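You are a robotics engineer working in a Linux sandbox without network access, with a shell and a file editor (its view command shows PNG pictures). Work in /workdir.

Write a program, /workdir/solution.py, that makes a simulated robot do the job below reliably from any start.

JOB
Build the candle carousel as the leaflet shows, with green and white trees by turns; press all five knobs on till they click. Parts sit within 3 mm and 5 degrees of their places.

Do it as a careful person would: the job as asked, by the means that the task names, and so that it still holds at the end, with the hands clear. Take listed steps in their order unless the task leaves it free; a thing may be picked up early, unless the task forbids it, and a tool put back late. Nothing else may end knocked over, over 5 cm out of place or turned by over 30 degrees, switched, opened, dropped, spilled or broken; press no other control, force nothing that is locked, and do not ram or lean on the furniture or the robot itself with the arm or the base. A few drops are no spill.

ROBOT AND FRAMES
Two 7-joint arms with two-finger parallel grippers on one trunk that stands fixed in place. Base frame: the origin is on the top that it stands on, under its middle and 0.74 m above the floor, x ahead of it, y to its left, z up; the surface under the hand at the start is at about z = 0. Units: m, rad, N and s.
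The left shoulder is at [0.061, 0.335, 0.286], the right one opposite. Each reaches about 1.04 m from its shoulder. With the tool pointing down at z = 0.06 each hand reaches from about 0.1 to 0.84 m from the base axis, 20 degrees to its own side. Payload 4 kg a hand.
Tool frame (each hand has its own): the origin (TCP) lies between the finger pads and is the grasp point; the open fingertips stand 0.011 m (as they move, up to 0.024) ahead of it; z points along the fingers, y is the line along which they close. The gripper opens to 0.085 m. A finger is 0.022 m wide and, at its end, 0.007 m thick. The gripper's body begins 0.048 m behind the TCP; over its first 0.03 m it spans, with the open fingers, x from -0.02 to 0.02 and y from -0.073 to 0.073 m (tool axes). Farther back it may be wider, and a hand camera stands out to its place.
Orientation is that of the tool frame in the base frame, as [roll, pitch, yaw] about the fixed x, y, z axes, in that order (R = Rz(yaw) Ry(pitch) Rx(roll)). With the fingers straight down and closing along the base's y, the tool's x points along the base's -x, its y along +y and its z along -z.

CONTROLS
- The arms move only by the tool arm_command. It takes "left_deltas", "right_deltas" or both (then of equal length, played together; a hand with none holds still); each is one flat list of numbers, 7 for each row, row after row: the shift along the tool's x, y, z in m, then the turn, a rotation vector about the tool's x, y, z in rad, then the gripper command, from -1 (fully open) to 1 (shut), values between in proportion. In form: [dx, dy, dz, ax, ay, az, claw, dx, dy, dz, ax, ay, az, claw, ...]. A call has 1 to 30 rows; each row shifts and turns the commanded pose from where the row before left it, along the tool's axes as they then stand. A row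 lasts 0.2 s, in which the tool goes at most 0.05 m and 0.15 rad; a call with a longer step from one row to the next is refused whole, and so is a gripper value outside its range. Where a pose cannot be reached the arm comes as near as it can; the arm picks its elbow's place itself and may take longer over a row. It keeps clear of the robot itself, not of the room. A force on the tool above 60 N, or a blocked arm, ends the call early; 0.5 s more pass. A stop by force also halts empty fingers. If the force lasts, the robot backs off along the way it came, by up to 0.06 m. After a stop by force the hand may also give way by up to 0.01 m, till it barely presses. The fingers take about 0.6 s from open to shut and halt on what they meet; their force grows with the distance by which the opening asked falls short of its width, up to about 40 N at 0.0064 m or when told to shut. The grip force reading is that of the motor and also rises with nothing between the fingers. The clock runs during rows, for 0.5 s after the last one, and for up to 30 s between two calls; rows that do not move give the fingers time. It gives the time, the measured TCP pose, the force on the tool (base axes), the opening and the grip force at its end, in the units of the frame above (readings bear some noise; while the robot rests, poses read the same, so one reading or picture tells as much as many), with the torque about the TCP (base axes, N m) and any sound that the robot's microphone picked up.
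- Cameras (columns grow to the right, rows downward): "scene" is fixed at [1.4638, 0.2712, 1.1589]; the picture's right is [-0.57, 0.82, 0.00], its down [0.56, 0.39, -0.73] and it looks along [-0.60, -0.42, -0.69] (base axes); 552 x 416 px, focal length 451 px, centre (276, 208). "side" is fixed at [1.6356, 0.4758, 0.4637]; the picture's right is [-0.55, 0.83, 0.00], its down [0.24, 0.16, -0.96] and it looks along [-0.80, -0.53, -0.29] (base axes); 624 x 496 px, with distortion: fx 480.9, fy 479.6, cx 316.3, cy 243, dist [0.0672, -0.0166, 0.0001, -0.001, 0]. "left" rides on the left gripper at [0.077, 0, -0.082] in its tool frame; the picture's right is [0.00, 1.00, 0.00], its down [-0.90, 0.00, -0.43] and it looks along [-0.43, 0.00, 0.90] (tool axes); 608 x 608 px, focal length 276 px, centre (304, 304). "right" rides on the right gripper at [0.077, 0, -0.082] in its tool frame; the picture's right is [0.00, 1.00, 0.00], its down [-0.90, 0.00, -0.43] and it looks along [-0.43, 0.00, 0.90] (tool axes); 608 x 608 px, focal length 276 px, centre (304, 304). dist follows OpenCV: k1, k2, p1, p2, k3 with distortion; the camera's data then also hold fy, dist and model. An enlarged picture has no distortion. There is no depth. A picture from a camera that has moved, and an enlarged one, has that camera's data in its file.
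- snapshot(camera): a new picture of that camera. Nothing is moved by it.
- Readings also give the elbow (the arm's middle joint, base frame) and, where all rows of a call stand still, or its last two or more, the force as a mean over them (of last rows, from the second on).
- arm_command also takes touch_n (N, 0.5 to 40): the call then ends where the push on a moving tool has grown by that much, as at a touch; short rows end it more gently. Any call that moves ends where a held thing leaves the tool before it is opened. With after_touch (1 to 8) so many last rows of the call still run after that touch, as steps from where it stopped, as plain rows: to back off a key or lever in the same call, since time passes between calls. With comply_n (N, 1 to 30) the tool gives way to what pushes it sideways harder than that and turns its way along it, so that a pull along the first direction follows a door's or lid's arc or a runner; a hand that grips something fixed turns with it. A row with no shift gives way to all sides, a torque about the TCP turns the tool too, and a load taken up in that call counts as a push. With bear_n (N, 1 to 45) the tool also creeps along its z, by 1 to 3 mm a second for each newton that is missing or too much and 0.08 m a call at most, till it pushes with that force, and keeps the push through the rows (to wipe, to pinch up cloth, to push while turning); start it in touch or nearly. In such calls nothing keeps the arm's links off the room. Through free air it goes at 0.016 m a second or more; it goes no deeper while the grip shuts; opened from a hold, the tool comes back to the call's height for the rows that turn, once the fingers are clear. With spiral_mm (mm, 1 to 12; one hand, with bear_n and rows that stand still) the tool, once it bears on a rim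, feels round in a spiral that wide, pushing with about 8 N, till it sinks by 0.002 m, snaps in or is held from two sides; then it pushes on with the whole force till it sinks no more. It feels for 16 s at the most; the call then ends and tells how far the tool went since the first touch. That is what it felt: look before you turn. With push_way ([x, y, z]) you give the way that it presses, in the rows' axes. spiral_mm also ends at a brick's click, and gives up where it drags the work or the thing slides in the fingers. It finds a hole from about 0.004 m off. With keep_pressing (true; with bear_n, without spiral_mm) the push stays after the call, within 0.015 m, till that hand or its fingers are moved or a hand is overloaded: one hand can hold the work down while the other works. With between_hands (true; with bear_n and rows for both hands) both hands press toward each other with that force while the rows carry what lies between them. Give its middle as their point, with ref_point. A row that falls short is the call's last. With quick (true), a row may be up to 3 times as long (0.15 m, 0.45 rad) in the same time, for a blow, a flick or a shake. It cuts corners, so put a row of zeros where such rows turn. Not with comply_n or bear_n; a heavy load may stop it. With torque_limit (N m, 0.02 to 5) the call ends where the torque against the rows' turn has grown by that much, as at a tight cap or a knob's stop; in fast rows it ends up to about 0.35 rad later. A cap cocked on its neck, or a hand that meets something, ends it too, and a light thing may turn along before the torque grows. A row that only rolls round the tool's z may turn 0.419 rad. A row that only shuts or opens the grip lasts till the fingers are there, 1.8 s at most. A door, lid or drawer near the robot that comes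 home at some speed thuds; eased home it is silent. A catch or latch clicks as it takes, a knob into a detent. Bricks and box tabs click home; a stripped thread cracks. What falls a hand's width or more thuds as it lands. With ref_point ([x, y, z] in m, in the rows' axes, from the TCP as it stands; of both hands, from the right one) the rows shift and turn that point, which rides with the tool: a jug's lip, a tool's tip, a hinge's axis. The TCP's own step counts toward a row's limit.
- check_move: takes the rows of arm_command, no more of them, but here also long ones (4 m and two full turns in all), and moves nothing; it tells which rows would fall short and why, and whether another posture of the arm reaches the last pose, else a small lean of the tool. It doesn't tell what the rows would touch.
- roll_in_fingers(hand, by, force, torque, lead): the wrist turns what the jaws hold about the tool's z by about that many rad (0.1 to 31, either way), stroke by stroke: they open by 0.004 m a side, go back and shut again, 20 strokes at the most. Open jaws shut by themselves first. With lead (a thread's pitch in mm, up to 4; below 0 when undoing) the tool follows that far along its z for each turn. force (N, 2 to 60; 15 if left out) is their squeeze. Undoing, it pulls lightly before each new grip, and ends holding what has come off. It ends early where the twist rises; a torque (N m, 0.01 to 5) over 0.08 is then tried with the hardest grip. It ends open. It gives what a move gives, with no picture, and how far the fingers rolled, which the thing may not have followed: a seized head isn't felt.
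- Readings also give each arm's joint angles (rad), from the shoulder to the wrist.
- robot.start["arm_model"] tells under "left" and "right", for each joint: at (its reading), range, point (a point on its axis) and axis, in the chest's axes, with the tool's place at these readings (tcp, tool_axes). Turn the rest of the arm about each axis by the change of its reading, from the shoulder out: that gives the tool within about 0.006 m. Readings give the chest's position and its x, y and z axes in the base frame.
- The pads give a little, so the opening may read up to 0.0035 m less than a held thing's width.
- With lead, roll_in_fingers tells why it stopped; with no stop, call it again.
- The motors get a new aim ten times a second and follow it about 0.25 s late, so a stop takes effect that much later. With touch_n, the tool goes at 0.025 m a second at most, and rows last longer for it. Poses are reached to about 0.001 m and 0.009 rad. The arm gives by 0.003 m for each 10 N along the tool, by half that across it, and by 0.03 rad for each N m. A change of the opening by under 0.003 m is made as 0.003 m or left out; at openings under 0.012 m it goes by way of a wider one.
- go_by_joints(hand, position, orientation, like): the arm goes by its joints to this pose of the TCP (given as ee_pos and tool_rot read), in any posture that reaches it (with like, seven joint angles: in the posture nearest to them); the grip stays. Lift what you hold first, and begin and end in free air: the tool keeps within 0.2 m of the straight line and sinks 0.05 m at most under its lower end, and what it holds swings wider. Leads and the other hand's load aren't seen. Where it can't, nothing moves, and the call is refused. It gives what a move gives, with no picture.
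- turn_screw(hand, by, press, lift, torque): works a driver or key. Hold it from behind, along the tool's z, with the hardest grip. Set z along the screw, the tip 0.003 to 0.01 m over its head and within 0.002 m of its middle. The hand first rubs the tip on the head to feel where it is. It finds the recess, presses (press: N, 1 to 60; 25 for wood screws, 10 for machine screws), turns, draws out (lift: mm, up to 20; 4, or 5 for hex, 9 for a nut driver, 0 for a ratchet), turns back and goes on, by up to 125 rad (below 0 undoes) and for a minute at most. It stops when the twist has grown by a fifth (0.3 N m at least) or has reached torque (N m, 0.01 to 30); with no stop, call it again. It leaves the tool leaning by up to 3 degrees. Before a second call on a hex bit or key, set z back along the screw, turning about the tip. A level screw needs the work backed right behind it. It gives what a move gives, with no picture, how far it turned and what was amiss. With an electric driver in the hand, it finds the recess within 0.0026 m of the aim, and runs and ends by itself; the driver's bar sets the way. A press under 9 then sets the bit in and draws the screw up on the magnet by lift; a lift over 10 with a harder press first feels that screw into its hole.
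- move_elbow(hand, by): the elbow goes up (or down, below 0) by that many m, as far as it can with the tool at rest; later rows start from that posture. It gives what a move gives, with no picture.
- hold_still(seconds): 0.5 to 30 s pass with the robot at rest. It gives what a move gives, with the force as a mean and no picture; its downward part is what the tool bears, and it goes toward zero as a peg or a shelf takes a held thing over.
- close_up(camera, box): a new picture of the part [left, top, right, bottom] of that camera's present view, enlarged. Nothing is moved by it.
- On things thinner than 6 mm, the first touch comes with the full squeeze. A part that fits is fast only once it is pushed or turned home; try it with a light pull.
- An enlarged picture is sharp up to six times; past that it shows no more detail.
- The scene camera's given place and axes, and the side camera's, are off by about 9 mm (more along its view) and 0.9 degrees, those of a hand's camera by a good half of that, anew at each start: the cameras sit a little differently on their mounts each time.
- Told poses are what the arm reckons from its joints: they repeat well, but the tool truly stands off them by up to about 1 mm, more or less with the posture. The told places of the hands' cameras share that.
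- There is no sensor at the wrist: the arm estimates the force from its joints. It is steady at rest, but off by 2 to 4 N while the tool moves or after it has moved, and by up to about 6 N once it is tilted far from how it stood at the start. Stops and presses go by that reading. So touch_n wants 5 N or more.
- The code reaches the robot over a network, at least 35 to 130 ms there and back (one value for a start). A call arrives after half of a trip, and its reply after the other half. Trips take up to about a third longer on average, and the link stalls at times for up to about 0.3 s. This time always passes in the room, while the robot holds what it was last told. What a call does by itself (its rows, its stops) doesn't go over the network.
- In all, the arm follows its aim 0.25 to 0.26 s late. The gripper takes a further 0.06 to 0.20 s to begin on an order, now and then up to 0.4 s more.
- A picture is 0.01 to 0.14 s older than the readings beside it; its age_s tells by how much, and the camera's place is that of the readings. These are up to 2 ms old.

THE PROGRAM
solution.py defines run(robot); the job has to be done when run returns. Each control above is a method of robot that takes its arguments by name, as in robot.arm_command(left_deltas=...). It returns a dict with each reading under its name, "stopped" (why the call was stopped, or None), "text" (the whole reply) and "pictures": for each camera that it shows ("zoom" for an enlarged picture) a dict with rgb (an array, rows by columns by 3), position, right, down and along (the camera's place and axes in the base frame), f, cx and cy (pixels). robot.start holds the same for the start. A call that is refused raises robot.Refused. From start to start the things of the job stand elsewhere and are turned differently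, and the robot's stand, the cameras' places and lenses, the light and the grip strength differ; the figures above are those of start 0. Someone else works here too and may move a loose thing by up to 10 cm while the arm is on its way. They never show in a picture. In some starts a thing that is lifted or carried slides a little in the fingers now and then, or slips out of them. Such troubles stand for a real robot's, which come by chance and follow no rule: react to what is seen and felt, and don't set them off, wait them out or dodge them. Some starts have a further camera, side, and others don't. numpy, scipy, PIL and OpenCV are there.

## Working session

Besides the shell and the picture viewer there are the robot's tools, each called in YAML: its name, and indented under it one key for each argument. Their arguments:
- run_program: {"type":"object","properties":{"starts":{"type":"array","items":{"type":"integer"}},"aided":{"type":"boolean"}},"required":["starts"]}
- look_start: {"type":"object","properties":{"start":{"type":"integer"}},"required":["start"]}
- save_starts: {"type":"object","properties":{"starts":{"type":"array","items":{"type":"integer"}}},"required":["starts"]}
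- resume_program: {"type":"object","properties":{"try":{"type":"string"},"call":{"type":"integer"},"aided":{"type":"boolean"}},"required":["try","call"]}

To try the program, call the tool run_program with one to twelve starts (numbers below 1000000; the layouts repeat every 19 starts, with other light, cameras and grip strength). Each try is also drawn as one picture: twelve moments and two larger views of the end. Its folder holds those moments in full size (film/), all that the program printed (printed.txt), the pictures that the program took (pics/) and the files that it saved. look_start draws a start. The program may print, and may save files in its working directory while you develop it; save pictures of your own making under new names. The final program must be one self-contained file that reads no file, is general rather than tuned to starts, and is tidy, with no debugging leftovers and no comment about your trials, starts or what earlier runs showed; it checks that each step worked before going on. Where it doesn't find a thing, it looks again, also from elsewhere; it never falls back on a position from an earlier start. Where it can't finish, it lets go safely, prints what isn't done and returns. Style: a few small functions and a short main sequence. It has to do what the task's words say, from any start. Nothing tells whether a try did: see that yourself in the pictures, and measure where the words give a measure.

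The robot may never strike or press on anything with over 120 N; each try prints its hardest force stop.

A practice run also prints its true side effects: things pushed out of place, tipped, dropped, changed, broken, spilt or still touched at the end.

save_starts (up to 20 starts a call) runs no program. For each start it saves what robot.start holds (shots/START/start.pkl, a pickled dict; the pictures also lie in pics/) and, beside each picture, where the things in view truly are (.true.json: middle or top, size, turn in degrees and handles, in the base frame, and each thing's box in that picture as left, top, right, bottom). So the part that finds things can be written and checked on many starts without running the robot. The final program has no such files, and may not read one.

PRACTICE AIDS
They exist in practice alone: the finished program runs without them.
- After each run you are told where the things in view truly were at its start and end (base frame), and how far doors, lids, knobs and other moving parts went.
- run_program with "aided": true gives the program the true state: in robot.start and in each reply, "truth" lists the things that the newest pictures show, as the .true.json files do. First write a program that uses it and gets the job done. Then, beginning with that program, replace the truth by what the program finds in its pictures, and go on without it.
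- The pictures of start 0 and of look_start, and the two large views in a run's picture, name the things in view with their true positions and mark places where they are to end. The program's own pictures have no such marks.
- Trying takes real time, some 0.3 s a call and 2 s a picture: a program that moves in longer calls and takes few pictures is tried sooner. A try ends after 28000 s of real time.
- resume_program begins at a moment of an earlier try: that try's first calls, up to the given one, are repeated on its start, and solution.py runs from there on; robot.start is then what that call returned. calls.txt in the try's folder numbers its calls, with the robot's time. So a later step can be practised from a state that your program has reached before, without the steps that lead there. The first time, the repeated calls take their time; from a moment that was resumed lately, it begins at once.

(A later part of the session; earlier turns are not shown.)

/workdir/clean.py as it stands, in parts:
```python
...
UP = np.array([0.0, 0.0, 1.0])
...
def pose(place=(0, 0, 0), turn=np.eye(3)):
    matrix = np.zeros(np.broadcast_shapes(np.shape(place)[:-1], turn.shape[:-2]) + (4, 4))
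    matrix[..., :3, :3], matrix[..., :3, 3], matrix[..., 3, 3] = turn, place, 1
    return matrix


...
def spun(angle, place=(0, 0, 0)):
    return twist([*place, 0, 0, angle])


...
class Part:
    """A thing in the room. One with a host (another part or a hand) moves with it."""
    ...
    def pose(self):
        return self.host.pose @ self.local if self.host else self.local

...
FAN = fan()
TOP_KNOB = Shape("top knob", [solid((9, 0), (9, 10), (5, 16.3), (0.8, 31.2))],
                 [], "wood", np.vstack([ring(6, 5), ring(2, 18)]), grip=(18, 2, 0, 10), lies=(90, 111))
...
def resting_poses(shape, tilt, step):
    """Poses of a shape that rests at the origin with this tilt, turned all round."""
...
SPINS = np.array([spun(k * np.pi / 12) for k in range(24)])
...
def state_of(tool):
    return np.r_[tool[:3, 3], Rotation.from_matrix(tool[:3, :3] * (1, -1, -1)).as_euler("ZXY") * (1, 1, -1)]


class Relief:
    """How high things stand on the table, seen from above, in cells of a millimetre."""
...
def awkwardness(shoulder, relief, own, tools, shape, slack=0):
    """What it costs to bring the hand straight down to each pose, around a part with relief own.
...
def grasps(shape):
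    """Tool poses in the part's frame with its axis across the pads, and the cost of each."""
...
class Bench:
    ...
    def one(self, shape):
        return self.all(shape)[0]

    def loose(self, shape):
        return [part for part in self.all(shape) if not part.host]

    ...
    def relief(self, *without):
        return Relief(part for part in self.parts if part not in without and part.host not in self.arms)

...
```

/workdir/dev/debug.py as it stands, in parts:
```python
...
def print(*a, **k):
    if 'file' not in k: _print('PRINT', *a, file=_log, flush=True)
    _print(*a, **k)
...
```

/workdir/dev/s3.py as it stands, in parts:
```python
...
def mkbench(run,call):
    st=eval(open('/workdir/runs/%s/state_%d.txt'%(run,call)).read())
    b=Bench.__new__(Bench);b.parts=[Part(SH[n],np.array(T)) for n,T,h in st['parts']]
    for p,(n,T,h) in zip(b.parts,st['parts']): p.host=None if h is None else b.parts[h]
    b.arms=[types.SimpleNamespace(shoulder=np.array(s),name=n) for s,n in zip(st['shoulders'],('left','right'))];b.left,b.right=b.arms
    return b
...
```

```bash
cd /workdir/dev; cat > s13.py <<'EOF'
from s3 import *
run='025_start36'
calls=sorted(int(f.split('_')[-1][:-4]) for f in glob.glob('/workdir/runs/%s/state_*'%run))
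b=mkbench(run,calls[18]);part=b.loose(TOP_KNOB)[0];goal=b.one(FAN).pose@pose(24.6*UP);R=b.relief(part)
there=Relief([Part(TOP_KNOB,goal)]);sh=b.left.shoulder
ok=[(c,g) for c,g in grasps(TOP_KNOB) if awkwardness(sh,R,there,goal@SPINS@g,TOP_KNOB).min()<np.inf and abs(state_of(g)[5])>1.1 or 0]
for tilt,dz in ((111,0),(111.7,0),(111.7,-.4),(113,0),(113,-.5),(110,0)):
  for d in (-70,):
    part.pose=pose([604.5,391.4,6+dz])@spun(np.radians(d))@resting_poses(TOP_KNOB,tilt,5)[0];here=Relief([part]);out=[]
    for c,g in ok:
        a=awkwardness(sh,R,here,part.pose@SPINS@g,TOP_KNOB).min()
        if a<np.inf: s=state_of(g);out.append('[%d %.0f %.0f c%.1f a%.1f l%.1f]'%(round(np.degrees(np.arctan2(g[0,2],-g[2,2]))),g[0,3],g[2,3],c,a,awkwardness(sh,R,there,goal@SPINS@g,TOP_KNOB).min()))
    print(tilt,dz,part.pose[2,3].round(1),*out)
EOF
python3 s13.py
```

```text
111 0 18.0 [90 -22 13 c6.9 a0.0 l3.2]
111.7 0 18.3 [90 -22 13 c6.9 a0.0 l3.2]
111.7 -0.4 17.9 [90 -22 13 c6.9 a0.0 l3.2]
113 0 18.9 [90 -22 13 c6.9 a0.0 l3.2]
113 -0.5 18.4 [90 -22 13 c6.9 a0.0 l3.2]
110 0 17.9 [90 -22 13 c6.9 a0.0 l3.2]
```

```bash
cd /workdir; f() { sed 's/-0\.0\b/0/g; s/\.0\b//g; s/, / /g; s/  */ /g; s/; cmd[^{]*//; s/ q \[[^]]*\]//' | cut -c1-${1:-300}; }; grep -B7 "PRINT the top knob sl" runs/025_start20/log.txt | f 220; echo; grep -B7 "PRINT the top knob sl" runs/022_start25/log.txt | f 220; echo; grep -B2 -A3 ELBOW runs/025_start24/log.txt | f 200
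```

```text
v101 left by reach_around zoom 3.8 real 2044 MB 381
 locate v101 top knob m 0.51 tint 1.00 [667.3 457.2 18.1] tilt 111.1 dir -168 yaw 14 moved [0.2 -0.3 0] 
 l t1280 3 [660.5 454.8 41.7] [11.8 0.7 1.3] err [-0.3 -0.8 -0.4] F [1.4 1.7 1.7] w 28.4 ez 526 by reach_around
 l t1282 5 {'touch_n': 6} [661.2 456 35.4] [11.9 0.7 1.3] err [0.4 0.4 0.3] F [1.6 0.8 1.9] w 28.4 ez 522 by lower
 l t1283 1 [661.3 455.9 35.5] [11.8 1.1 1] err [0.1 -0.1 0.1] F [1.5 0.7 1.3] w 17.6 ez 521 by reach_around
 l t1284 1 [660.4 455.9 48.9] [11.8 1.1 1] err [-0.9 0 -0.6] F [1 1.4 0] w 17.6 ez 528 by follow
 SLIP at [660.8 454.5 49.1] [13.9 1.1 1] stopped in row 1 (left hand): the held thing left the tool; the commanded pose is now the measured one
PRINT the top knob slipped out of the fingers

v104 left by reach_around zoom 3.3 real 2357 MB 379
 locate v104 top knob m 0.61 tint 1.00 [732 368.9 17.4] tilt 108.3 dir -112 yaw 70.2 moved [0.6 -0.6 -0.8] 
 l t1359 3 [726 350.6 41.3] [-111.8 -0.8 -18.3] err [0.9 -0.3 0.1] F [0.1 -0.6 -0.2] w 28 by reach_around
 l t1360 5 {'touch_n': 6} [724.5 351.1 34] [-111.6 -0.4 -18.4] err [-0.6 0.2 -0.2] F [0.1 0.6 -0.8] w 28 by lower
 l t1362 1 [724.5 351.2 34] [-111.6 -0.4 -18.4] err [0 0.1 0] F [0 0.7 -0.8] w 17.6 by reach_around
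 l t1363 1 [724.4 350.9 46.9] [-111.6 -0.3 -18.4] err [-0.1 -0.3 0.5] F [0.3 0.6 -0.7] w 17.6 by fly
 SLIP at [706.7 300.3 65] [-89.1 -0.2 -18] stopped in row 6 (left hand): the held thing left the tool; the commanded pose is now the measured one
PRINT the top knob slipped out of the fingers

 l t1110 6 [631 37.6 195.6] [-81.7 0.2 58.5] err [-0.1 0.1 0.4] F [0.3 1.4 -0.8] w 17.7 ez 394 by follow
 l t1113 10 [624.2 1.3 210] [-104.8 0 90.2] err [-0.1 0.1 0.2] F [-2.5 4.1 -0.3] w 17.7 ez 194 by follow
 ELBOW [0.46 0.4488 0.3389] [623.8 1.2 209.8] [-105.1 0.2 90] None t: 1115.5 left_ee_pos: [0.6238 0.0012 0.2098] left_tool_rot: [-1.66 -1.568 2.967] left_force: [-
 l t1117 4 [624.7 1.7 209.8] [-104.7 0.2 90] err [0.4 0.5 0] F [-1.1 1.1 0.3] w 17.7 ez 340 by fly
v088 left by sight zoom 2 real 1891 MB 355
 held v088 top knob m 0.63 tint 1.00 [619 -19 195.7] tilt 0.2 dir 134 yaw -105.3 moved [-0.3 0.1 -1.4] 
```

```bash
cd /workdir; ls; wc -l src/*.py; cat mk.sh; cat src/a_geom.py src/b_parts.py
```

```text
__pycache__
clean.py
dev
ev
lg
mk.sh
mont.py
pics
rs.sh
runs
shots
solution.py
src
src_bak_019
src_bak_021
start0
  191 src/a_geom.py
  105 src/b_parts.py
  270 src/c_vision.py
  157 src/d_plan.py
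  111 src/e_arm.py
  217 src/f_bench.py
  309 src/g_work.py
 1360 total
#!/bin/bash
cd /workdir; cat src/[a-z]_*.py > clean.py; if [ "$1" = final ]; then cp clean.py solution.py; else cat clean.py dev/debug.py $1 > solution.py; fi; python3 -m py_compile solution.py; wc -l clean.py
"""Builds the candle carousel. Lengths are in mm, angles in rad, poses are 4 x 4 matrices."""
import functools
import itertools

import cv2
import numpy as np
from numpy.linalg import inv, norm
from scipy.optimize import least_squares
from scipy.spatial.transform import Rotation

UP = np.array([0.0, 0.0, 1.0])
QUARTER = np.pi / 2


class Trouble(Exception):
    """A step did not work out."""


# ---------------------------------------------------------------- geometry

def pose(place=(0, 0, 0), turn=np.eye(3)):
    matrix = np.zeros(np.broadcast_shapes(np.shape(place)[:-1], turn.shape[:-2]) + (4, 4))
    matrix[..., :3, :3], matrix[..., :3, 3], matrix[..., 3, 3] = turn, place, 1
    return matrix


def twist(x):
    return pose(x[:3], Rotation.from_rotvec(x[3:]).as_matrix())


def untwist(matrix):
    return np.r_[matrix[:3, 3], Rotation.from_matrix(matrix[:3, :3]).as_rotvec()]


def spun(angle, place=(0, 0, 0)):
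    return twist([*place, 0, 0, angle])


def raised(matrix, height):
    return pose(np.multiply.outer(height, UP)) @ matrix


def put(matrix, points):
    return points @ matrix[..., :3, :3].swapaxes(-1, -2) + matrix[..., None, :3, 3]


def unit(vectors):
    return vectors / np.maximum(norm(vectors, axis=-1, keepdims=True), 1e-9)


def polar(radius, angle, height=0.0):
    return np.stack(np.broadcast_arrays(radius * np.cos(angle), radius * np.sin(angle), height), -1)


def wrapped(angle, period=2 * np.pi):
    return (angle + period / 2) % period - period / 2


def line(a, b, step):
    return np.linspace(a, b, int(np.ceil(norm(np.subtract(b, a)) / step)) + 1)


def circle(radius, step):
    return np.linspace(0, 2 * np.pi, int(2 * np.pi * radius / step) + 6, endpoint=False)


def grid(*axes):
    return np.stack(np.meshgrid(*axes, indexing="ij"), -1).reshape(-1, len(axes)).astype(float)


def plate(half, height):
    return np.array([(x * half, y * half, height) for x, y in ((1, 1), (-1, 1), (-1, -1), (1, -1))])


def box(*spans):
    corners = grid(*spans)
    return [corners[list(side)] for side in
            ((0, 1, 3, 2), (4, 5, 7, 6), (0, 1, 5, 4), (2, 3, 7, 6), (0, 2, 6, 4), (1, 3, 7, 5))]


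class Lathe:
    """A turned body: a closed, counter-clockwise (radius, height) profile about an upright axis."""

    def __init__(self, *profile, at=(0, 0, 0)):
        foot = min(height for _, height in profile)
        self.profile, self.at = np.array(profile, float) - (0, foot), at + foot * UP
        self.sides = np.roll(self.profile, -1, 0) - self.profile
        self.normals = unit(self.sides[:, ::-1] * (1, -1))
        section = np.zeros((self.profile.max(0)[::-1] * 10 + 4).astype(int), np.uint8)
        cv2.fillPoly(section, [np.round(self.profile * 10).astype(np.int32)], 1)
        self.section = cv2.erode(section, np.ones((3, 3))) > 0

    def cloud(self, step):
        rings = np.vstack([line(a, a + side, step) for a, side in zip(self.profile, self.sides)
                           if a[0] or side[0]])
        return self.at + np.vstack([polar(r, circle(r, step), z) for r, z in rings])

    def edges(self, eye, step):
        """Yields points and tangents of the creases and silhouettes that face the eye."""
        eye = eye - self.at
        distance, bearing = max(norm(eye[:2]), 1e-6), np.arctan2(eye[1], eye[0])
        for (r, z), side, before, after in zip(self.profile, self.sides, np.roll(self.normals, 1, 0),
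                                               self.normals):
            if r == 0:
                continue
            angle = circle(r, step)
            facing = [n[0] * (distance * np.cos(angle - bearing) - r) + n[1] * (eye[2] - z) > 0
                      for n in (before, after)]
            convex, sharp = before[0] * after[1] > before[1] * after[0], before @ after < 0.8
            angle = angle[(facing[0] != facing[1]) & convex | facing[0] & facing[1] & sharp]
            yield self.at + polar(r, angle, z), polar(1, angle + QUARTER)
            if side[1] > 0:
                flank = line((r, z), (r, z) + side, step)[1:-1]
                cosine = (flank @ after - after[1] * eye[2]) / (after[0] * distance)
                flank, spread = flank[abs(cosine) < 1], np.arccos(cosine[abs(cosine) < 1])
                for angle in (bearing + spread, bearing - spread):
                    yield self.at + polar(flank[:, 0], angle, flank[:, 1]), polar(side[0], angle, side[1])

    def holds(self, points):
        points = (points - self.at) * 10 + (0, 0, 0.5)
        row = np.clip(points[..., 2].astype(int), -1, len(self.section) - 1)
        column = np.minimum(np.hypot(points[..., 0], points[..., 1]) + 0.5, self.section.shape[1] - 1)
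        return self.section[row, column.astype(int)]


class Shape:
    """A rigid thing made of turned bodies and flat four-sided faces; its foot is at the origin."""

    def __init__(self, name, lathes, faces, colour=None, core=None, halo=None, crisp=None, grip=None,
                 period=0.0, lies=(), whole=None):
        self.name, self.lathes, self.faces = name, lathes, faces
        self.colour, self.core, self.halo = colour, core, halo  # the core shows this colour, the halo does not
        self.crisp = crisp or faces  # polygons whose edges show
        self.grip = grip  # width, lowest place of the fingertips, zone of the axis for the pads
        self.period = period  # turn about the axis that leaves it looking the same; 0 if round
        self.lies = lies  # tilts at which it rests on its side
        self.whole = whole  # the shape that this one is a piece of
        points = self.cloud(3)
        self.middle = UP * points[:, 2].max() / 2
        self.size = norm(points - self.middle, axis=1).max()

    @functools.cache
    def cloud(self, step):
        clouds = [lathe.cloud(step) for lathe in self.lathes]
        for a, b, c, d in self.faces:
            near = line(a, b, step)
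            clouds += [line(p, q, step) for p, q in zip(near, np.linspace(d, c, len(near)))]
        return np.vstack(clouds)

    def edges(self, eye, step):
        """Points and tangents of the edges that an eye at this place sees."""
        found = [edge for lathe in self.lathes for edge in lathe.edges(eye, step)]
        for face in self.crisp:
            for a, b in zip(face, np.roll(face, -1, 0)):
                points = line(a, b, step)[1:-1]
                found.append((points, np.tile(b - a, (len(points), 1))))
        points, tangents = (np.vstack(x) for x in zip(*found))
        rays = points[:, None] + unit(eye - points)[:, None] * np.geomspace(0.7, 150, 36)[:, None]
        shown = np.ones(len(points), bool)
        for lathe in self.lathes:
            shown &= ~lathe.holds(rays).any(1)
        return points[shown], unit(tangents[shown])


class Part:
    """A thing in the room. One with a host (another part or a hand) moves with it."""

    def __init__(self, shape, place, host=None):
        self.shape, self.touched = shape, False
        self.attach(host, place)

    def attach(self, host, place):
        self.host = host
        self.pose = place

    @property
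    def pose(self):
        return self.host.pose @ self.local if self.host else self.local

    @pose.setter
    def pose(self, place):
        self.local = inv(self.host.pose) @ place if self.host else place

    @property
    def middle(self):
        return put(self.pose, self.shape.middle)[0]

    def cloud(self, step):
        return put(self.pose, self.shape.cloud(step))


# ---------------------------------------------------------------- the kit

def tube(inner, outer, low, high, at=(0, 0, 0)):
    return Lathe((inner, low), (outer, low), (outer, high), (inner, high), at=at)


def solid(*outline, at=(0, 0, 0)):
    return Lathe((0, outline[0][1]), *outline, (0, outline[-1][1]), at=at)


def ring(radius, height):
    return polar(radius, np.arange(16) * np.pi / 8, height)


def around(radius, first=0.0, height=0.0):
    return polar(radius, first + QUARTER * np.arange(4), height)


def border(corners, scale):
    """Points along a polygon that is scaled about its middle."""
    corners = corners.mean(0) + scale * (corners - corners.mean(0))
    return np.vstack([line(corners[k - 1], corners[k], 35)[1:] for k in range(4)])


def tray(name, half):
    outer, inner = plate(half, 12), plate(half - 5, 12)
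    rim = [np.array([outer[k - 1], outer[k], inner[k], inner[k - 1]]) for k in range(4)]
    return Shape(name, [], [plate(half - 5, 6), *rim], "grey", border(outer, 0.95), border(outer, 1.08), [outer],
                 period=QUARTER)


def leaflet():
    sheet = np.array([(0, -210, 4), (0, 210, 4), (-148, 210, 261), (-148, -210, 261)])
    return Shape("leaflet", [], [sheet], "white", border(sheet, 0.88), border(sheet, 1.12), period=2 * np.pi)


def tree(colour):
    body = solid((12, 0), (12, 13.3), (7, 25.3), (9.85, 25.3), (4.5, 37.4), (7, 37.4), (0.7, 53))
    return Shape(colour + " tree", [body], [], colour, np.vstack([ring(8, 8), ring(4, 28)]),
                 grip=(24, 3, 0, 13), lies=(100,))


def fan():
    blade = np.array([(13, -3.3, 6.8), (68.7, -12.6, 3.3), (73.9, 0, 8), (68.7, 12.6, 12.7), (13, 3.3, 9.2)])
    blades = [put(spun(k * np.pi / 4), blade) for k in range(8)]
    return Shape("fan", [tube(3, 13, 0, 24)], [blade[[0, 1, 3, 4]] for blade in blades], "red", ring(9, 24),
                 crisp=blades, grip=(26, 14, 13, 24), period=np.pi / 4)


RINGS, SOCKETS, PEGS = around(78, 0, 15), around(63, QUARTER / 2, 15), around(33, 0, 6.5)
BASE = Shape("base",
             [solid((100, 0), (101.8, 2), (101.8, 9.2), (100.2, 11), (100.2, 15), (14, 15), (14, 19), (2.9, 19),
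                    (2.9, 31), (1.5, 34))]
             + [Lathe((19.65, 0), (22.3, 0), (22.3, 8), (20.6, 8), (19.65, 6.4), at=at) for at in RINGS]
             + [Lathe((5.4, 0), (8.75, 0), (8.75, 12.9), (6.4, 12.9), (5.4, 11.5), at=at) for at in SOCKETS],
             [], "wood", ring(40, 15), period=QUARTER)
TURNTABLE = Shape("turntable",
                  [solid((50, 0), (50, 6.5), (9, 6.5), (9, 18), (7, 24), (7, 70), (4.45, 75), (4.45, 122.4),
                         (2.45, 122.4), (2.45, 153.5), (1.5, 156))]
                  + [solid((2.95, 0), (2.95, 6.5), (1.9, 8.5), at=at) for at in PEGS],
                  [], "wood", ring(42, 6.5), grip=(9, 100, 100, 122), period=QUARTER)
GREEN_TREE, WHITE_TREE = tree("green"), tree("white")
PILLAR = Shape("pillar",
               [solid((4, 0), (5, 1), (5, 10.5), (7.5, 10.5), (7.5, 18), (5.75, 21.3), (7.5, 24.3), (7.5, 80),
                      (5.75, 83), (7.5, 86), (7.5, 96), (3.8, 96), (3.8, 108), (2, 111))],
               [], "wood", np.vstack([ring(4, z) for z in (30, 55, 90)]), grip=(15, 62, 62, 96), lies=(90,))
HOLDER = Shape("holder", [tube(6, 10, 0, 11)], [], "grey")
CANDLE = Shape("candle",
               [Lathe((0, 0), (17.6, 0), (19, 1), (19, 17), (18.3, 17), (18.3, 15.3), (0, 15.3))],
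               [], "red", ring(14, 15.3), grip=(38, 9.5, 1, 17))
ROOF = Shape("roof",
             [tube(5.66, 13, 6, 20)] + [solid((5, 5.99), (5, 6), at=at) for at in around(63, QUARTER / 2)],
             [plate(57, 6)], "red", ring(9.5, 20), grip=(26, 8, 6, 20), period=QUARTER)
PILLAR_TIP = Shape("pillar's tip", [solid((3.8, 0), (3.8, 6), (2, 9))], [], whole=PILLAR)
SPINDLE = Shape("spindle", [solid((4.45, -8), (4.45, 0), (2.45, 0), (2.45, 31.1), (1.5, 33.6))], [],
                whole=TURNTABLE)
KNOB = Shape("knob", [solid((9, 0), (9, 10), (8.5, 14), (7.5, 16.2), (6, 18), (3, 20), (0.5, 20.5))],
             [], "red", np.vstack([ring(6, 5), ring(5, 14)]), ring(17, 10), grip=(18, 2, 0, 11), lies=(90,))
FAN = fan()
TOP_KNOB = Shape("top knob", [solid((9, 0), (9, 10), (5, 16.3), (0.8, 31.2))],
                 [], "wood", np.vstack([ring(6, 5), ring(2, 18)]), grip=(18, 2, 0, 10), lies=(90, 111))
SMALL_TRAY, LARGE_TRAY, LEAFLET = tray("small tray", 134), tray("large tray", 145), leaflet()


def fingertip(opening):
    """How far the fingertips stand ahead of the grasp point."""
    return min(24.0, np.sqrt(57.1 ** 2 - (opening / 2 - 5) ** 2) - 32)


@functools.cache
def hand(opening):
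    """The hand with its cameras and wrist, in the tool frame."""
    tip, gap = fingertip(opening), opening / 2
    faces = (box((-19, 19), np.array((-1, 1)) * max(gap + 33, 66), (-101, tip - 66))
             + box((-55, -30), (-18, 18), (-120, -82)) + box((30, 64), (-12, 12), (-125, -97))
             + box((64, 103), (-20, 20), (-120, -73)) + box((0, 81), (-47, 47), (-160, -137)))
    for side in (-1, 1):
        faces += (box((-11, 11), (side * gap, side * (gap + 7)), (tip - 38, tip))
                  + box((-8, 8), (side * (gap + 7), side * (gap + 14.5)), (tip - 45, tip - 5))
                  + box((-15, 15), (side * (gap + 2), side * (gap + 33)), (tip - 66, tip - 40))
                  + box((-15, 15), (side * (gap + 33), side * max(gap + 33, 54)), (tip - 66, tip - 52)))
    wrist = solid((50, -360), (50, -250), (39, -200), (39, -101))
    return Shape("hand", [wrist], faces)
```

```bash
cd /workdir; cat src/c_vision.py
```

```text
# ---------------------------------------------------------------- seeing

GOOD_MATCH = 0.22  # enough where a part is expected
SURE_MATCH = 0.3  # enough where it may lie any way


class View:
    """A picture, where it was taken from, and the things that may hide others in it."""

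    def __init__(self, picture, camera, gains, screens):
        self.camera, self.eye = camera, camera[:3, 3]
        self.screens = [part for part in screens if part.shape.colour != "grey"]
        self.f, self.centre = picture["f"], np.array([picture["cx"], picture["cy"]]) - 0.5
        self.rgb = cv2.GaussianBlur(np.float32(picture["rgb"] * gains / 255), (0, 0), 0.8).clip(0, 1)
        self.lab = cv2.cvtColor(self.rgb, cv2.COLOR_RGB2Lab)
        self.limit, self.cell = np.array(self.rgb.shape[1::-1]) - 1, 0.012 * self.f
        self.inside = np.pad(np.ones(self.limit[::-1] - 1, bool), 1)
        self.depth_maps, self.wide_maps = {}, {}

    def pixels(self, points):
        local = (points - self.eye) @ self.camera[:3, :3]
        return self.f * local[..., :2] / np.maximum(local[..., 2:], 1) + self.centre

    def scale(self, point):
        return self.f / norm(point - self.eye)

    def read(self, image, pixels, *layer):
        x, y = np.moveaxis(np.clip(pixels + 0.5, 0, self.limit).astype(int), -1, 0)
        return image[(*layer, y, x)]

    def colours(self):
        r, g, b = cv2.split(np.log(cv2.GaussianBlur(self.rgb, (0, 0), 1.2) + 0.01))
        red, green = (r - g > 0.6) & (r - g > 1.5 * (g - b)), r - g < -0.2
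        plain, pale = ~red & ~green, r - b < 0.55
        return {"red": red, "green": green, "wood": plain & (r - b > 0.48),
                "grey": plain & pale & (g < -0.5), "white": plain & pale & (g > -1.2)}

    def edge_maps(self):
        """Edge strength from 0 to 1, for eight directions of the edge's normal."""
        dx, dy = (cv2.Sobel(self.lab, -1, i, 1 - i, scale=1 / 8) for i in (1, 0))
        slopes = np.array([norm(dx * np.cos(a) + dy * np.sin(a), axis=2) for a in np.arange(8) * np.pi / 8])
        slopes = np.maximum(slopes - np.roll(slopes, 4, 0), 0).astype(np.float32)
        return slopes / (slopes + 1.5)

    def cells(self, points):
        index = (np.clip(self.pixels(points), -self.cell, self.limit + self.cell) / self.cell + 1).astype(int)
        return index[:, 1], index[:, 0]

    def depths(self, part):
        """A coarse map of how near the part comes to the camera."""
        key = part.shape, part.pose.tobytes()
        if key not in self.depth_maps:
            cloud, depth = part.cloud(2), np.full((self.limit[::-1] / self.cell + 3).astype(int), 1e4, np.float32)
            np.minimum.at(depth, self.cells(cloud), np.float32(norm(cloud - self.eye, axis=1)))
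            self.depth_maps[key] = cv2.erode(depth, np.ones((3, 3)))
        return self.depth_maps[key]

    def unhidden(self, points, part):
        pixels, cells, distance = self.pixels(points), self.cells(points), norm(points - self.eye, axis=1)
        shown = ((pixels > 4) & (pixels < self.limit - 4)).all(1)
        for other in self.screens:
            if other is not part and other.shape is not part.shape.whole:
                shown &= self.depths(other)[cells] > distance - 8
        return shown

    def outline(self, part, spacing):
        """The part's visible edges, about spacing pixels apart: points and normals in the picture."""
        step = spacing / self.scale(part.middle)
        points, tangents = part.shape.edges(put(inv(part.pose), self.eye)[0], step)
        points, tangents = put(part.pose, points), tangents @ part.pose[:3, :3].T
        shown = self.unhidden(points, part)
        along = unit(self.pixels(points + 0.1 * tangents) - self.pixels(points))
        return points[shown], along[shown, ::-1] * (1, -1)

    def nearest_edges(self, pixels, normals, spread):
        """For each pixel: how far along its normal the likeliest edge lies, and how clear that is."""
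        steps = np.arange(-3 * spread - 3, 3 * spread + 3.1, 0.5)
        spots = (pixels[:, None] + normals[:, None] * steps[:, None]).astype(np.float32)
        sideways = (normals[:, None, ::-1] * (1, -1)).astype(np.float32)
        across = sum(cv2.remap(self.lab, spots + k * sideways, None, cv2.INTER_LINEAR,
                               borderMode=cv2.BORDER_REPLICATE) for k in range(-2, 3))
        light = across[..., 0].mean(1, keepdims=True) + 50
        slope = 35 * norm(across[:, 4:] - across[:, :-4], axis=2) / light
        before, here, after, steps = slope[:, :-2], slope[:, 1:-1], slope[:, 2:], steps[3:-3]
        peaks = (here >= before) & (here >= after)
        offsets = steps + peaks * 0.25 * (before - after) / np.minimum(before - 2 * here + after, -1e-6)
        clarity = peaks * (here / (here + 2)) ** 2 * np.exp(-0.5 * (offsets / spread) ** 2)
        best = np.arange(len(pixels)), clarity.argmax(1)
        return offsets[best], clarity[best]

    def sweep(self, part, shifts, slack):
        """How well the part's edges match at each of these shifts, give or take slack."""
        points, normals = self.outline(part, 8)
        if len(points) < 8:
            return np.zeros(len(shifts))
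        keep = slice(None, None, len(points) // 120 + 1)
        layers = np.round(np.arctan2(normals[keep, 1], normals[keep, 0]) * 8 / np.pi).astype(int) % 8
        maps = self.widened(int(np.ceil(slack * self.scale(part.middle))))
        return self.read(maps, self.pixels(points[keep] + shifts[:, None]), layers).mean(1)

    def widened(self, pixels):
        if pixels not in self.wide_maps:
            wide = [cv2.dilate(layer, np.ones((2 * pixels + 1,) * 2)) for layer in self.edge_maps]
            self.wide_maps = {pixels: np.array([cv2.blur(layer, (pixels | 1,) * 2) for layer in wide])}
        return self.wide_maps[pixels]

    def tint(self, part, shifts=np.zeros((1, 3))):
        """How well the colours fit the part at each of these shifts, from 0 to 1."""
        def share(points):
            points = put(part.pose, points)
            pixels = self.pixels(points[self.unhidden(points + shifts.mean(0), part) | (len(shifts) > 1)]
                                 + shifts[:, None])
            return self.read(self.colours[part.shape.colour] & self.inside, pixels).sum(1) / max(pixels.shape[1], 1)

        return share(part.shape.core) * (1 if part.shape.halo is None else 1 - share(part.shape.halo))


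def fit(views, part, sigma, frame=None):
    """Moves the part's edges onto those in the views. Sigma is how far it may shift and turn in frame.

    Returns how well it then matches (0 to 1) and how firmly each way of moving is fixed."""
    frame = pose(part.middle) if frame is None else frame
    sigma, start, x = np.array(sigma), inv(frame) @ part.pose, np.zeros(6)
    for spreads in ((5, 3, 2), (2, 1.4, 1)):
        outlines = [(view, put(inv(part.pose), points), normals) for view in views
                    for points, normals in [view.outline(part, 4)] if len(points) > 12]
        if not outlines:
            return 0.0, np.diag(sigma ** -2.0)
        for spread in spreads:
            slopes, offsets, clarity = [], [], []
            nudged = frame @ np.array([twist(x + d) for d in np.diag(sigma * 1e-3)]) @ start
            for view, points, normals in outlines:
                pixels = view.pixels(put(part.pose, points))
                slopes.append(((view.pixels(put(nudged, points)) - pixels) * normals).sum(2).T * 1e3)
                for pile, values in zip((offsets, clarity), view.nearest_edges(pixels, normals, spread)):
                    pile.append(values)
            slopes, offsets, clarity = (np.concatenate(pile) for pile in (slopes, offsets, clarity))
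            change = np.zeros(6)
            for _ in range(6):
                weights = 0.3 * clarity / (spread ** 2 + 3 * (offsets - slopes @ change) ** 2)
                firmness = slopes.T @ (slopes * weights[:, None]) + np.eye(6)
                change = np.linalg.solve(firmness, slopes.T @ (weights * offsets) - x / sigma)
            x += change * sigma
            part.pose = frame @ twist(x) @ start
    return clarity.mean(), firmness / np.outer(sigma, sigma)


def locate(view, part, reach, sigma, frame=None):
    """Looks for the part within reach of where it is thought to be, along the frame's x and y, and fits it."""
    frame = pose(part.middle) if frame is None else frame
    step = max(reach / 12, 0.7)
    shifts = grid(*[np.arange(-reach, reach + 0.1, step)] * 2) @ frame[:3, :2].T
    scores = view.sweep(part, shifts, step / 2) * (1 - 0.1 * (norm(shifts, axis=1) / reach) ** 2)
    part.pose = pose(shifts[scores.argmax()]) @ part.pose
    return fit([view], part, sigma, pose(shifts[scores.argmax()]) @ frame)[0]


def find_turn(view, part, span):
    """Turns a round part, by span at most, until it and what stands on it match the view."""
    start, riders = part.pose, [other for other in view.screens if other.host is part]
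    radius, width = (75, 22) if part.shape is BASE else (33, 13)

    def match(turn):
        part.pose = start @ spun(turn)
        points, normals = (np.vstack(pile) for pile in zip(*(view.outline(x, 3) for x in (part, *riders))))
        keep = abs(norm(put(inv(start), points)[:, :2], axis=1) - radius) < width
        if not keep.any():
            return 0.0
        return view.nearest_edges(view.pixels(points[keep]), normals[keep], 1.5)[1].sum() / (keep.sum() + 20)

    part.pose = start @ spun(max(sorted(np.arange(-span, span, 0.02), key=abs), key=match))


def refit(view, part, span=0.4):
    """Measures anew a part of the carousel, after those that carry it; tells how well it matches."""
    if part.host:
        refit(view, part.host)
    start, sigma = part.pose, (1.5, 1.5, 0.01, 0.0005, 0.0005, 0.02)
    if part.shape in (TURNTABLE, FAN):
        find_turn(view, part, span)
    match = fit([view], part, sigma, pose(start[:3, 3]))[0]
    if match < GOOD_MATCH:
        match = locate(view, part, 3 if part.host else 8, sigma, pose(start[:3, 3]))
    if match < GOOD_MATCH:
        part.pose = start
    return match


def fit_slid(view, part, tool):
    """Measures a part between the pads, where it may have slid down; tells how well it matches."""
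    start, slides = part.pose, np.outer(np.arange(0, 20, 0.5), -UP)
    part.pose = pose(slides[view.sweep(part, slides, 0.35).argmax()]) @ start
    match, slid = fit([view], part, (0.2, 0.2, 3, 0.015, 0.015, 0.02), pose(tool[:3, 3]))[0], part.pose
    part.pose = start
    firm = locate(view, part, 4, (0.7, 0.3, 0.3, 0.01, 0.02, 0.02), tool)
    shift = norm(put(part.pose @ inv(start), tool[:3, 3]) - tool[:3, 3])
    if match < firm * (1.15 if shift < 1.3 else 0.85):
        return firm
    part.pose = slid
    return match


def fit_held(view, part, tool):
    """Measures a held part; one with corners or blades may also have turned. Tells how well it matches."""
    held, results = part.pose, []
    for turn in np.arange(-7, 8) * 0.05 if part.shape in (ROOF, FAN) else [0]:
        part.pose = held @ spun(turn)
        results.append((fit_slid(view, part, tool), part.pose))
    match, part.pose = max(results, key=lambda pair: pair[0])
    return match


def looseness(part):
    """How far a part that rests on something level may be off from where it is thought to be."""
    tilt = 0.002 if part.pose[2, 2] > 0.99 else 0.05
    return 3, 3, 0.1, tilt, tilt, 0.1


def resting_poses(shape, tilt, step):
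    """Poses of a shape that rests at the origin with this tilt, turned all round."""
    rest = twist([0, 0, 0, 0, np.radians(tilt), 0])
    if tilt:
        rest[:3, 3] = -put(rest, shape.middle)[0] * (1, 1, 0) - put(rest, shape.cloud(2))[:, 2].min() * UP
    period = 2 * np.pi if tilt else shape.period
    count = max(int(np.ceil(period / min(3 * step / shape.size, 0.27))), 1)
    return [spun(period * k / count) @ rest for k in range(count)]


def search(view, shape, spots, step):
    """The best match for the shape standing or lying on one of the spots, and how good it is."""
    guesses = []
    for rest in (rest for tilt in (0, *shape.lies) for rest in resting_poses(shape, tilt, step)):
        likely = spots[view.tint(Part(shape, rest), spots) > 0.5]
        _, patch = np.unique(likely[:, :2] // (30 + 1.5 * shape.size), axis=0, return_inverse=True)
        for members in (likely[patch == k] for k in np.unique(patch)):
            middle = members.mean(0)
            scores = view.sweep(Part(shape, pose(middle) @ rest), members - middle, step / 2)
            guesses.append((scores.max(), pose(members[scores.argmax()]) @ rest))
    best = 0.0, None
    for _, place in sorted(guesses, key=lambda guess: -guess[0])[:6]:
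        part = Part(shape, place)
        match = fit([view], part, looseness(part))[0] * min(view.tint(part)[0] / 0.85, 1) ** 2
        match *= min(view.unhidden(part.cloud(5), part).mean() / 0.7, 1)
        best = max(best, (match, part), key=lambda pair: pair[0])
    return best


def find_pose(views, part):
    """Fits a part that lies about where it is thought to be, but tilted any way; tells how well it matches."""
    shape, step = part.shape, part.shape.size / 6
    shifts, guesses = step * grid(*[range(-5, 6)] * 3), []
    for tilt, spin in itertools.product(np.arange(0, 2.2 if shape.lies else 1, 0.24), np.arange(0, shape.period or 0.1, 0.26)):
        for way in circle(np.sin(tilt), 0.3):
            trial = Part(shape, twist([*part.middle, *polar(tilt, way)]) @ spun(spin, -shape.middle))
            scores = sum(view.sweep(trial, shifts, step / 2) for view in views)
            guesses.append((scores.max(), pose(shifts[scores.argmax()]) @ trial.pose))

    def match(trial, sigma):
        return fit(views, trial, sigma)[0] * min(max(view.tint(trial)[0] for view in views) / 0.7, 1)

    best = 1.1 * match(part, looseness(part))
    for _, place in sorted(guesses, key=lambda guess: -guess[0])[:10]:
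        trial = Part(shape, place)
        best, part.pose = max((best, part.pose), (match(trial, (step, step, step, 0.2, 0.2, 0.2)), trial.pose),
                              key=lambda pair: pair[0])
    return best
```

```bash
cd /workdir; cat src/d_plan.py src/e_arm.py
```

```text
# ---------------------------------------------------------------- planning

SPINS = np.array([spun(k * np.pi / 12) for k in range(24)])
PLAY = 10  # the fingers open this much wider than the part
UPPER_ARM, FOREARM, WRIST = 420.8, 314.3, 309.5


def tool_pose(state):
    """State: place, bearing of the camera's side, roll, and tilt that lifts the camera. 0 points down."""
    state = np.asarray(state, float)
    turn = Rotation.from_euler("ZXY", state[..., 3:].reshape(-1, 3) * (1, 1, -1)).as_matrix() * (1, -1, -1)
    return pose(state[..., :3], turn.reshape(state.shape[:-1] + (3, 3)))


def state_of(tool):
    return np.r_[tool[:3, 3], Rotation.from_matrix(tool[:3, :3] * (1, -1, -1)).as_euler("ZXY") * (1, 1, -1)]


class Relief:
    """How high things stand on the table, seen from above, in cells of a millimetre."""
    DEPTH, WIDTH = 1100, 1600

    def __init__(self, parts):
        heights = np.zeros((self.DEPTH, self.WIDTH), np.float32)
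        for part in parts:
            cloud = part.cloud(2)
            np.maximum.at(heights.ravel(), self.cells(cloud), np.float32(cloud[:, 2]))
        self.widened = functools.cache(lambda margin: cv2.dilate(
            heights, cv2.getStructuringElement(cv2.MORPH_ELLIPSE if margin < 30 else cv2.MORPH_RECT, (2 * margin + 1,) * 2)))

    def cells(self, points):
        row, column = (points[..., 0] + 0.5).astype(int), (points[..., 1] + self.WIDTH / 2 + 0.5).astype(int)
        return np.clip(row * self.WIDTH + column, 0, self.DEPTH * self.WIDTH - 1)

    def lifts(self, points, *margins):
        """For each margin: how far each set of points must rise to be level with all that is so near."""
        cells = self.cells(points)
        return np.array([(self.widened(margin).take(cells) - points[..., 2]).max(-1) for margin in margins])


def joints(shoulder, tools, swivel=0.0, give=0.0):
    """Where the elbow and the wrist are for these poses.

    The elbow is up, but for a swivel and for the share by which it gives way to a hand that points aside."""
    axis = tools[..., :3, 2]
    wrist = tools[..., :3, 3] - WRIST * axis
    span, along = norm(wrist - shoulder, axis=-1, keepdims=True), unit(wrist - shoulder)
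    side = unit(np.cross(UP, along))
    above = np.cross(along, side)
    swivel += give * np.arctan2(*(-(axis * way).sum(-1, keepdims=True) for way in (side, above)))
    bend = np.arccos(np.clip((span ** 2 + FOREARM ** 2 - UPPER_ARM ** 2) / (2 * span * FOREARM), -1, 1))
    out = np.cos(swivel) * above + np.sin(swivel) * side
    return wrist + FOREARM * (np.sin(bend) * out - np.cos(bend) * along), wrist


def strain(shoulder, tools):
    """How hard these poses are on an arm with its elbow up: 0 is easy, from 4 on it is out of reach."""
    (elbow, wrist), axis = joints(shoulder, tools), tools[..., :3, 2]
    span, side, forearm = norm(wrist - shoulder, axis=-1), unit(np.cross(UP, wrist - shoulder)), unit(wrist - elbow)
    hinge = unit(np.cross(forearm, axis))
    swivel, pitch, roll = (np.arccos(np.clip((a * b).sum(-1), -1, 1))
                           for a, b in ((side, hinge), (forearm, axis), (hinge, -tools[..., :3, 1])))
    excess = [(span - 670) / 28, (380 - span) / 40, (swivel - 1.6) / 0.3,
              (pitch - 1.65) / 0.15, (0.7 - pitch) / 0.2, (roll - 1.8) / 0.48]
    return np.maximum(np.max(excess, 0), 0) ** 2


def brushes(shoulder, relief, tools):
    """For each pose: whether the arm's links may touch something, with the elbow up or swung to a side."""
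    shares, points = np.linspace(0, 0.85, 7)[:, None], []
    for elbow, wrist in (joints(shoulder, tools, swivel, 0.6) for swivel in (-0.9, 0, 0.9)):
        points += [elbow[:, None] + shares * (end - elbow)[:, None] for end in (wrist, shoulder)]
    return relief.lifts(np.hstack(points), 45)[0] > -60


def awkwardness(shoulder, relief, own, tools, shape, slack=0):
    """What it costs to bring the hand straight down to each pose, around a part with relief own.

    With a slack of 1, poses pass that are just over the limits."""
    cost = strain(shoulder, tools) + 30 * np.maximum(abs(tools[:, 2, 1]) - 0.05, 0)
    cost[(cost > 4 + 1.5 * slack) | (tools[:, 2, 0] < -0.6 - 0.1 * slack) | (tools[:, 2, 2] > 0.05 + 0.1 * slack)] = np.inf
    cost[brushes(shoulder, relief, tools)] = np.inf
    for step in (20, 7):
        tried = np.isfinite(cost)
        points = put(tools[tried], hand(shape.grip[0] + PLAY).cloud(step))
        lifts = np.vstack([own.lifts(points, 2 - slack, 12), relief.lifts(points, 3 - 2 * slack, 3, 5, 8, 12)])
        cost[tried] += np.where(lifts[[0, 2]].max(0) > 1.4 * slack - 0.9, np.inf, 0)
    above = raised(tools[tried], lifts.max(0) + 15)
    cost[tried] += (6, 2, 0.7) @ (lifts[3:6] > -0.9) + 0.5 * strain(shoulder, above)
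    return cost


@functools.cache
def grasps(shape):
    """Tool poses in the part's frame with its axis across the pads, and the cost of each."""
    width, lowest, *zone = shape.grip
    tilt, back, low = grid(np.radians(np.arange(-115, 116, 5)), (-8, -5, -2, 1, 4, 8, 11),
                           lowest + np.array([-4, 0, 3, 12])).T
    side = np.where(tilt < 0, -1, 1)
    corner = tool_pose(np.c_[-side * back, 0 * low, low, 0 * low, 0 * low, tilt])
    tools = corner @ pose(np.c_[11 * side, 0 * low, 0 * low - fingertip(width)])
    x, _, z = np.moveaxis(put(inv(tools), np.outer(np.arange(*zone, 0.5) + 0.25, UP)), -1, 0)
    held = (abs(x) < 10.5) & (abs(fingertip(width) - 19 - z) < 18.5)
    contact = held.sum(1) / 2 + 1e-9
    cost = 12 / contact + abs(tilt) * 2.5 + (held * abs(x)).sum(1) / contact / 10
    return [(cost[k], tools[k]) for k in np.argsort(cost) if contact[k] > 3.9]


def plan_transfer(shoulder, relief, part, goal, bound=20.0):
    """The best way, if it costs less than bound, to move the part to the goal: cost and grasp pose."""
    here, there, best = Relief([part]), Relief([Part(part.shape, goal)]), None
    turns = np.subtract.outer(np.arange(24), np.arange(24)) * np.pi / 12
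    alike = abs(wrapped(turns, part.shape.period or np.pi / 12)) < 0.01
    for cost, grasp in grasps(part.shape):
        if cost >= bound:
            break
        total = cost + awkwardness(shoulder, relief, here, part.pose @ SPINS @ grasp, part.shape)
        if total.min() < bound:
            leave = awkwardness(shoulder, relief, there, goal @ SPINS @ grasp, part.shape)
            total += np.where(alike, leave, np.inf).min(1)
        if total.min() < bound:
            bound, best = total.min(), part.pose @ SPINS[total.argmin()] @ grasp
    return bound, best


def plan_landing(shoulder, relief, part, goal):
    """The best of the goal's like turns for a part that is held: cost and that pose of the part."""
    goals = goal @ SPINS[::round(part.shape.period * 12 / np.pi) or 1]
    cost = awkwardness(shoulder, relief, Relief([Part(part.shape, goal)]), goals @ inv(part.local), part.shape, 1)
    return cost.min(), goals[cost.argmin()]


def plan_route(shoulder, relief, body, gap, start, end):
    """Tool poses from above start to above end that keep the body's points low, but gap above all things."""
    start, end = state_of(start), state_of(end)
    short, best = wrapped(end[3] - start[3]), (np.inf, None)
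    paces = (1, 3, 1 / 3) if abs(end[5] - start[5]) > 0.7 else (1,)
    for swing, detour, pace in itertools.product((short, short - np.sign(short) * 2 * np.pi),
                                                 grid((0, -70, 70, -140), (0, -70, 70)), paces):
        end[3] = start[3] + swing
        count = int(max((norm(end[:2] - start[:2]) + 1.5 * norm(detour)) / 15,
                        norm(end[3:] - start[3:]) / (0.12 if pace == 1 else 0.09)))
        share = np.linspace(0, 1, count + 2)
        states = start + np.outer(share, end - start)
        states[:, :2] += np.outer(np.sin(np.pi * share), detour)
        states[:, 5] = start[5] + (end[5] - start[5]) * (share ** pace if pace > 1 else 1 - (1 - share) ** (1 / pace))
        need = states[:, 2] + np.maximum(relief.lifts(put(tool_pose(states), body), 12)[0] + gap, 0)
        need = np.maximum.reduce([need, np.r_[need[1:], 0], np.r_[0, need[:-1]]])
        states[:, 2] = np.minimum(np.maximum.accumulate(need), np.maximum.accumulate(need[::-1])[::-1])
        worst = strain(shoulder, tool_pose(states)).max()
        cost = (5 * count + 3 * states[:, 2].max() + 20 * worst + 500 * max(worst - 4, 0)
                + 300 * brushes(shoulder, relief, tool_pose(states)).sum())
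        if cost < best[0]:
            best = cost, states
    return tool_pose(best[1])


# ---------------------------------------------------------------- one arm

def camera_pose(picture):
    axes = np.column_stack([picture["right"], picture["down"], picture["along"]])
    return pose(np.multiply(picture["position"], 1000), Rotation.from_matrix(axes).as_matrix())


class Arm:
    """Moves one hand, keeps its latest readings and takes pictures with its camera."""

    def __init__(self, robot, name):
        self.robot, self.name, self.side = robot, name, 1 if name == "left" else -1
        self.read(robot.start)
        self.claw, self.load, self.heard, self.gains = -1.0, None, "", np.ones(3)
        self.hand = Part(hand(85), self.pose, self)
        self.lens = robot.start["pictures"][name]
        self.mount = inv(self.pose) @ camera_pose(self.lens)
        self.shoulder = 1000 * np.add(robot.start["chest position"], robot.start["arm_model"][name]["point"][1])
        self.rest = tool_pose([470, 430 * self.side, 370, 0, 0, 0])

    def read(self, reply):
        self.pose = pose(np.multiply(reply[self.name + "_ee_pos"], 1000),
                         Rotation.from_euler("xyz", reply[self.name + "_tool_rot"]).as_matrix())
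        self.opening = 1000 * reply[self.name + "_gripper_width"]
        self.elbow = np.multiply(reply[self.name + "_elbow"], 1000)
        return reply

    def bearing(self, point):
        return np.arctan2(point[1] - self.shoulder[1], point[0] - self.shoulder[0])

    def send(self, moves, **options):
        """Plays these steps of the tool; tells whether they all ran."""
        rows = [float(value) for move in moves for value in (*move[:3] / 1000, *move[3:], self.claw)]
        self.reply = self.read(self.robot.arm_command(**{self.name + "_deltas": rows}, **options))
        self.heard += self.reply.get("heard", "")
        if self.load and abs(self.opening - self.load.shape.grip[0]) > 2.5:
            raise Trouble(f"the {self.unload().shape.name} slipped out of the fingers")
        return not self.reply["stopped"]

    def unload(self, host=None):
        part, self.load = self.load, None
        part.attach(host, part.pose)
        return part

    def move(self, *poses, step=18.0, pause=3, **options):
        """Goes straight from pose to pose and rests for some rows; tells whether it got there."""
        moves = []
        for here, there in itertools.pairwise((self.pose, *poses)):
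            way = untwist(inv(here) @ there)
            count = int(max(norm(way[:3]) / step, norm(way[3:]) / 0.13) + 1)
            between = [twist(way * k / count) for k in range(count + 1)]
            moves += [untwist(inv(a) @ b) for a, b in itertools.pairwise(between)]
        moves += [np.zeros(6)] * pause
        return (all(self.send(moves[k:k + 30], **options) for k in range(0, len(moves), 30))
                and norm(self.pose[:3, 3] - poses[-1][:3, 3]) < 12)

    def follow(self, route):
        """Goes along a route. A level hand draws the elbow down, so that is lifted again on the way."""
        count = len(route) if (route[:, 2, 2] < -0.7).all() else 6
        for piece in np.split(route, range(1, len(route), count)):
            if not self.move(*piece, pause=0):
                return False
            if self.elbow[2] < self.shoulder[2] + 40:
                self.read(self.robot.move_elbow(hand=self.name, by=0.15))
        return True

    def lower(self, tool, step):
        """Goes to the pose by feel; tells whether it got there."""
        return self.move(tool, step=step, touch_n=6)

    def bear(self, tool, force):
        """Pushes down toward the pose until it meets this force. The arm is springy, so it aims lower."""
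        self.move(raised(tool, -force - 5), step=3.5, pause=0, touch_n=force)

    def grip(self, opening):
        claw, self.claw = self.claw, float(np.clip(1 - opening / 42.5, -1, 1))
        if claw != self.claw:
            self.send([np.zeros(6)])
        self.hand.shape = hand(round(self.opening))

    def rise(self):
        """Goes straight up into free air; tells whether it got high enough for large moves."""
        self.move(raised(self.pose, max(390 - self.pose[2, 3], 0)))
        return self.pose[2, 3] > 340

    def unfold(self):
        """Goes by the joints to the place of rest, in the posture with the elbow up."""
        like = [self.bearing(self.rest[:3, 3]), 0.5, 0, 1.4, 0, 1.2, 0]
        self.read(self.robot.go_by_joints(
            hand=self.name, position=(self.rest[:3, 3] / 1000).tolist(), like=[float(q) for q in like],
            orientation=Rotation.from_matrix(self.rest[:3, :3]).as_euler("xyz").tolist()))

    def picture(self, point=None, radius=None):
        """A picture of all that the camera sees, or of what is within radius of a point."""
        if point is None:
            return self.robot.snapshot(camera=self.name)["pictures"][self.name]
        local = put(inv(self.pose @ self.mount), point)[0]
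        size, depth = np.array(self.lens["rgb"].shape[1::-1]), max(local[2], 1)
        half = np.clip(self.lens["f"] * radius / depth, size.min() / 12, size.min() / 2)
        middle = np.clip(self.lens["f"] * local[:2] / depth + (self.lens["cx"], self.lens["cy"]), half, size - half)
        corners = [int(value) for value in (*middle - half, *middle + half)]
        return self.robot.close_up(camera=self.name, box=corners)["pictures"]["zoom"]

    def viewpoint(self, point, distance, turn, tilt, slant=0.0):
        """A tool pose with the camera at a distance from the point, slant away from right above it."""
        bearing = self.bearing(point) + turn
        tool = tool_pose([0, 0, 0, bearing, 0, tilt])
        eye = point + distance * polar(np.sin(slant), bearing, np.cos(slant))
        return pose(eye - (tool @ self.mount)[:3, 3]) @ tool
```

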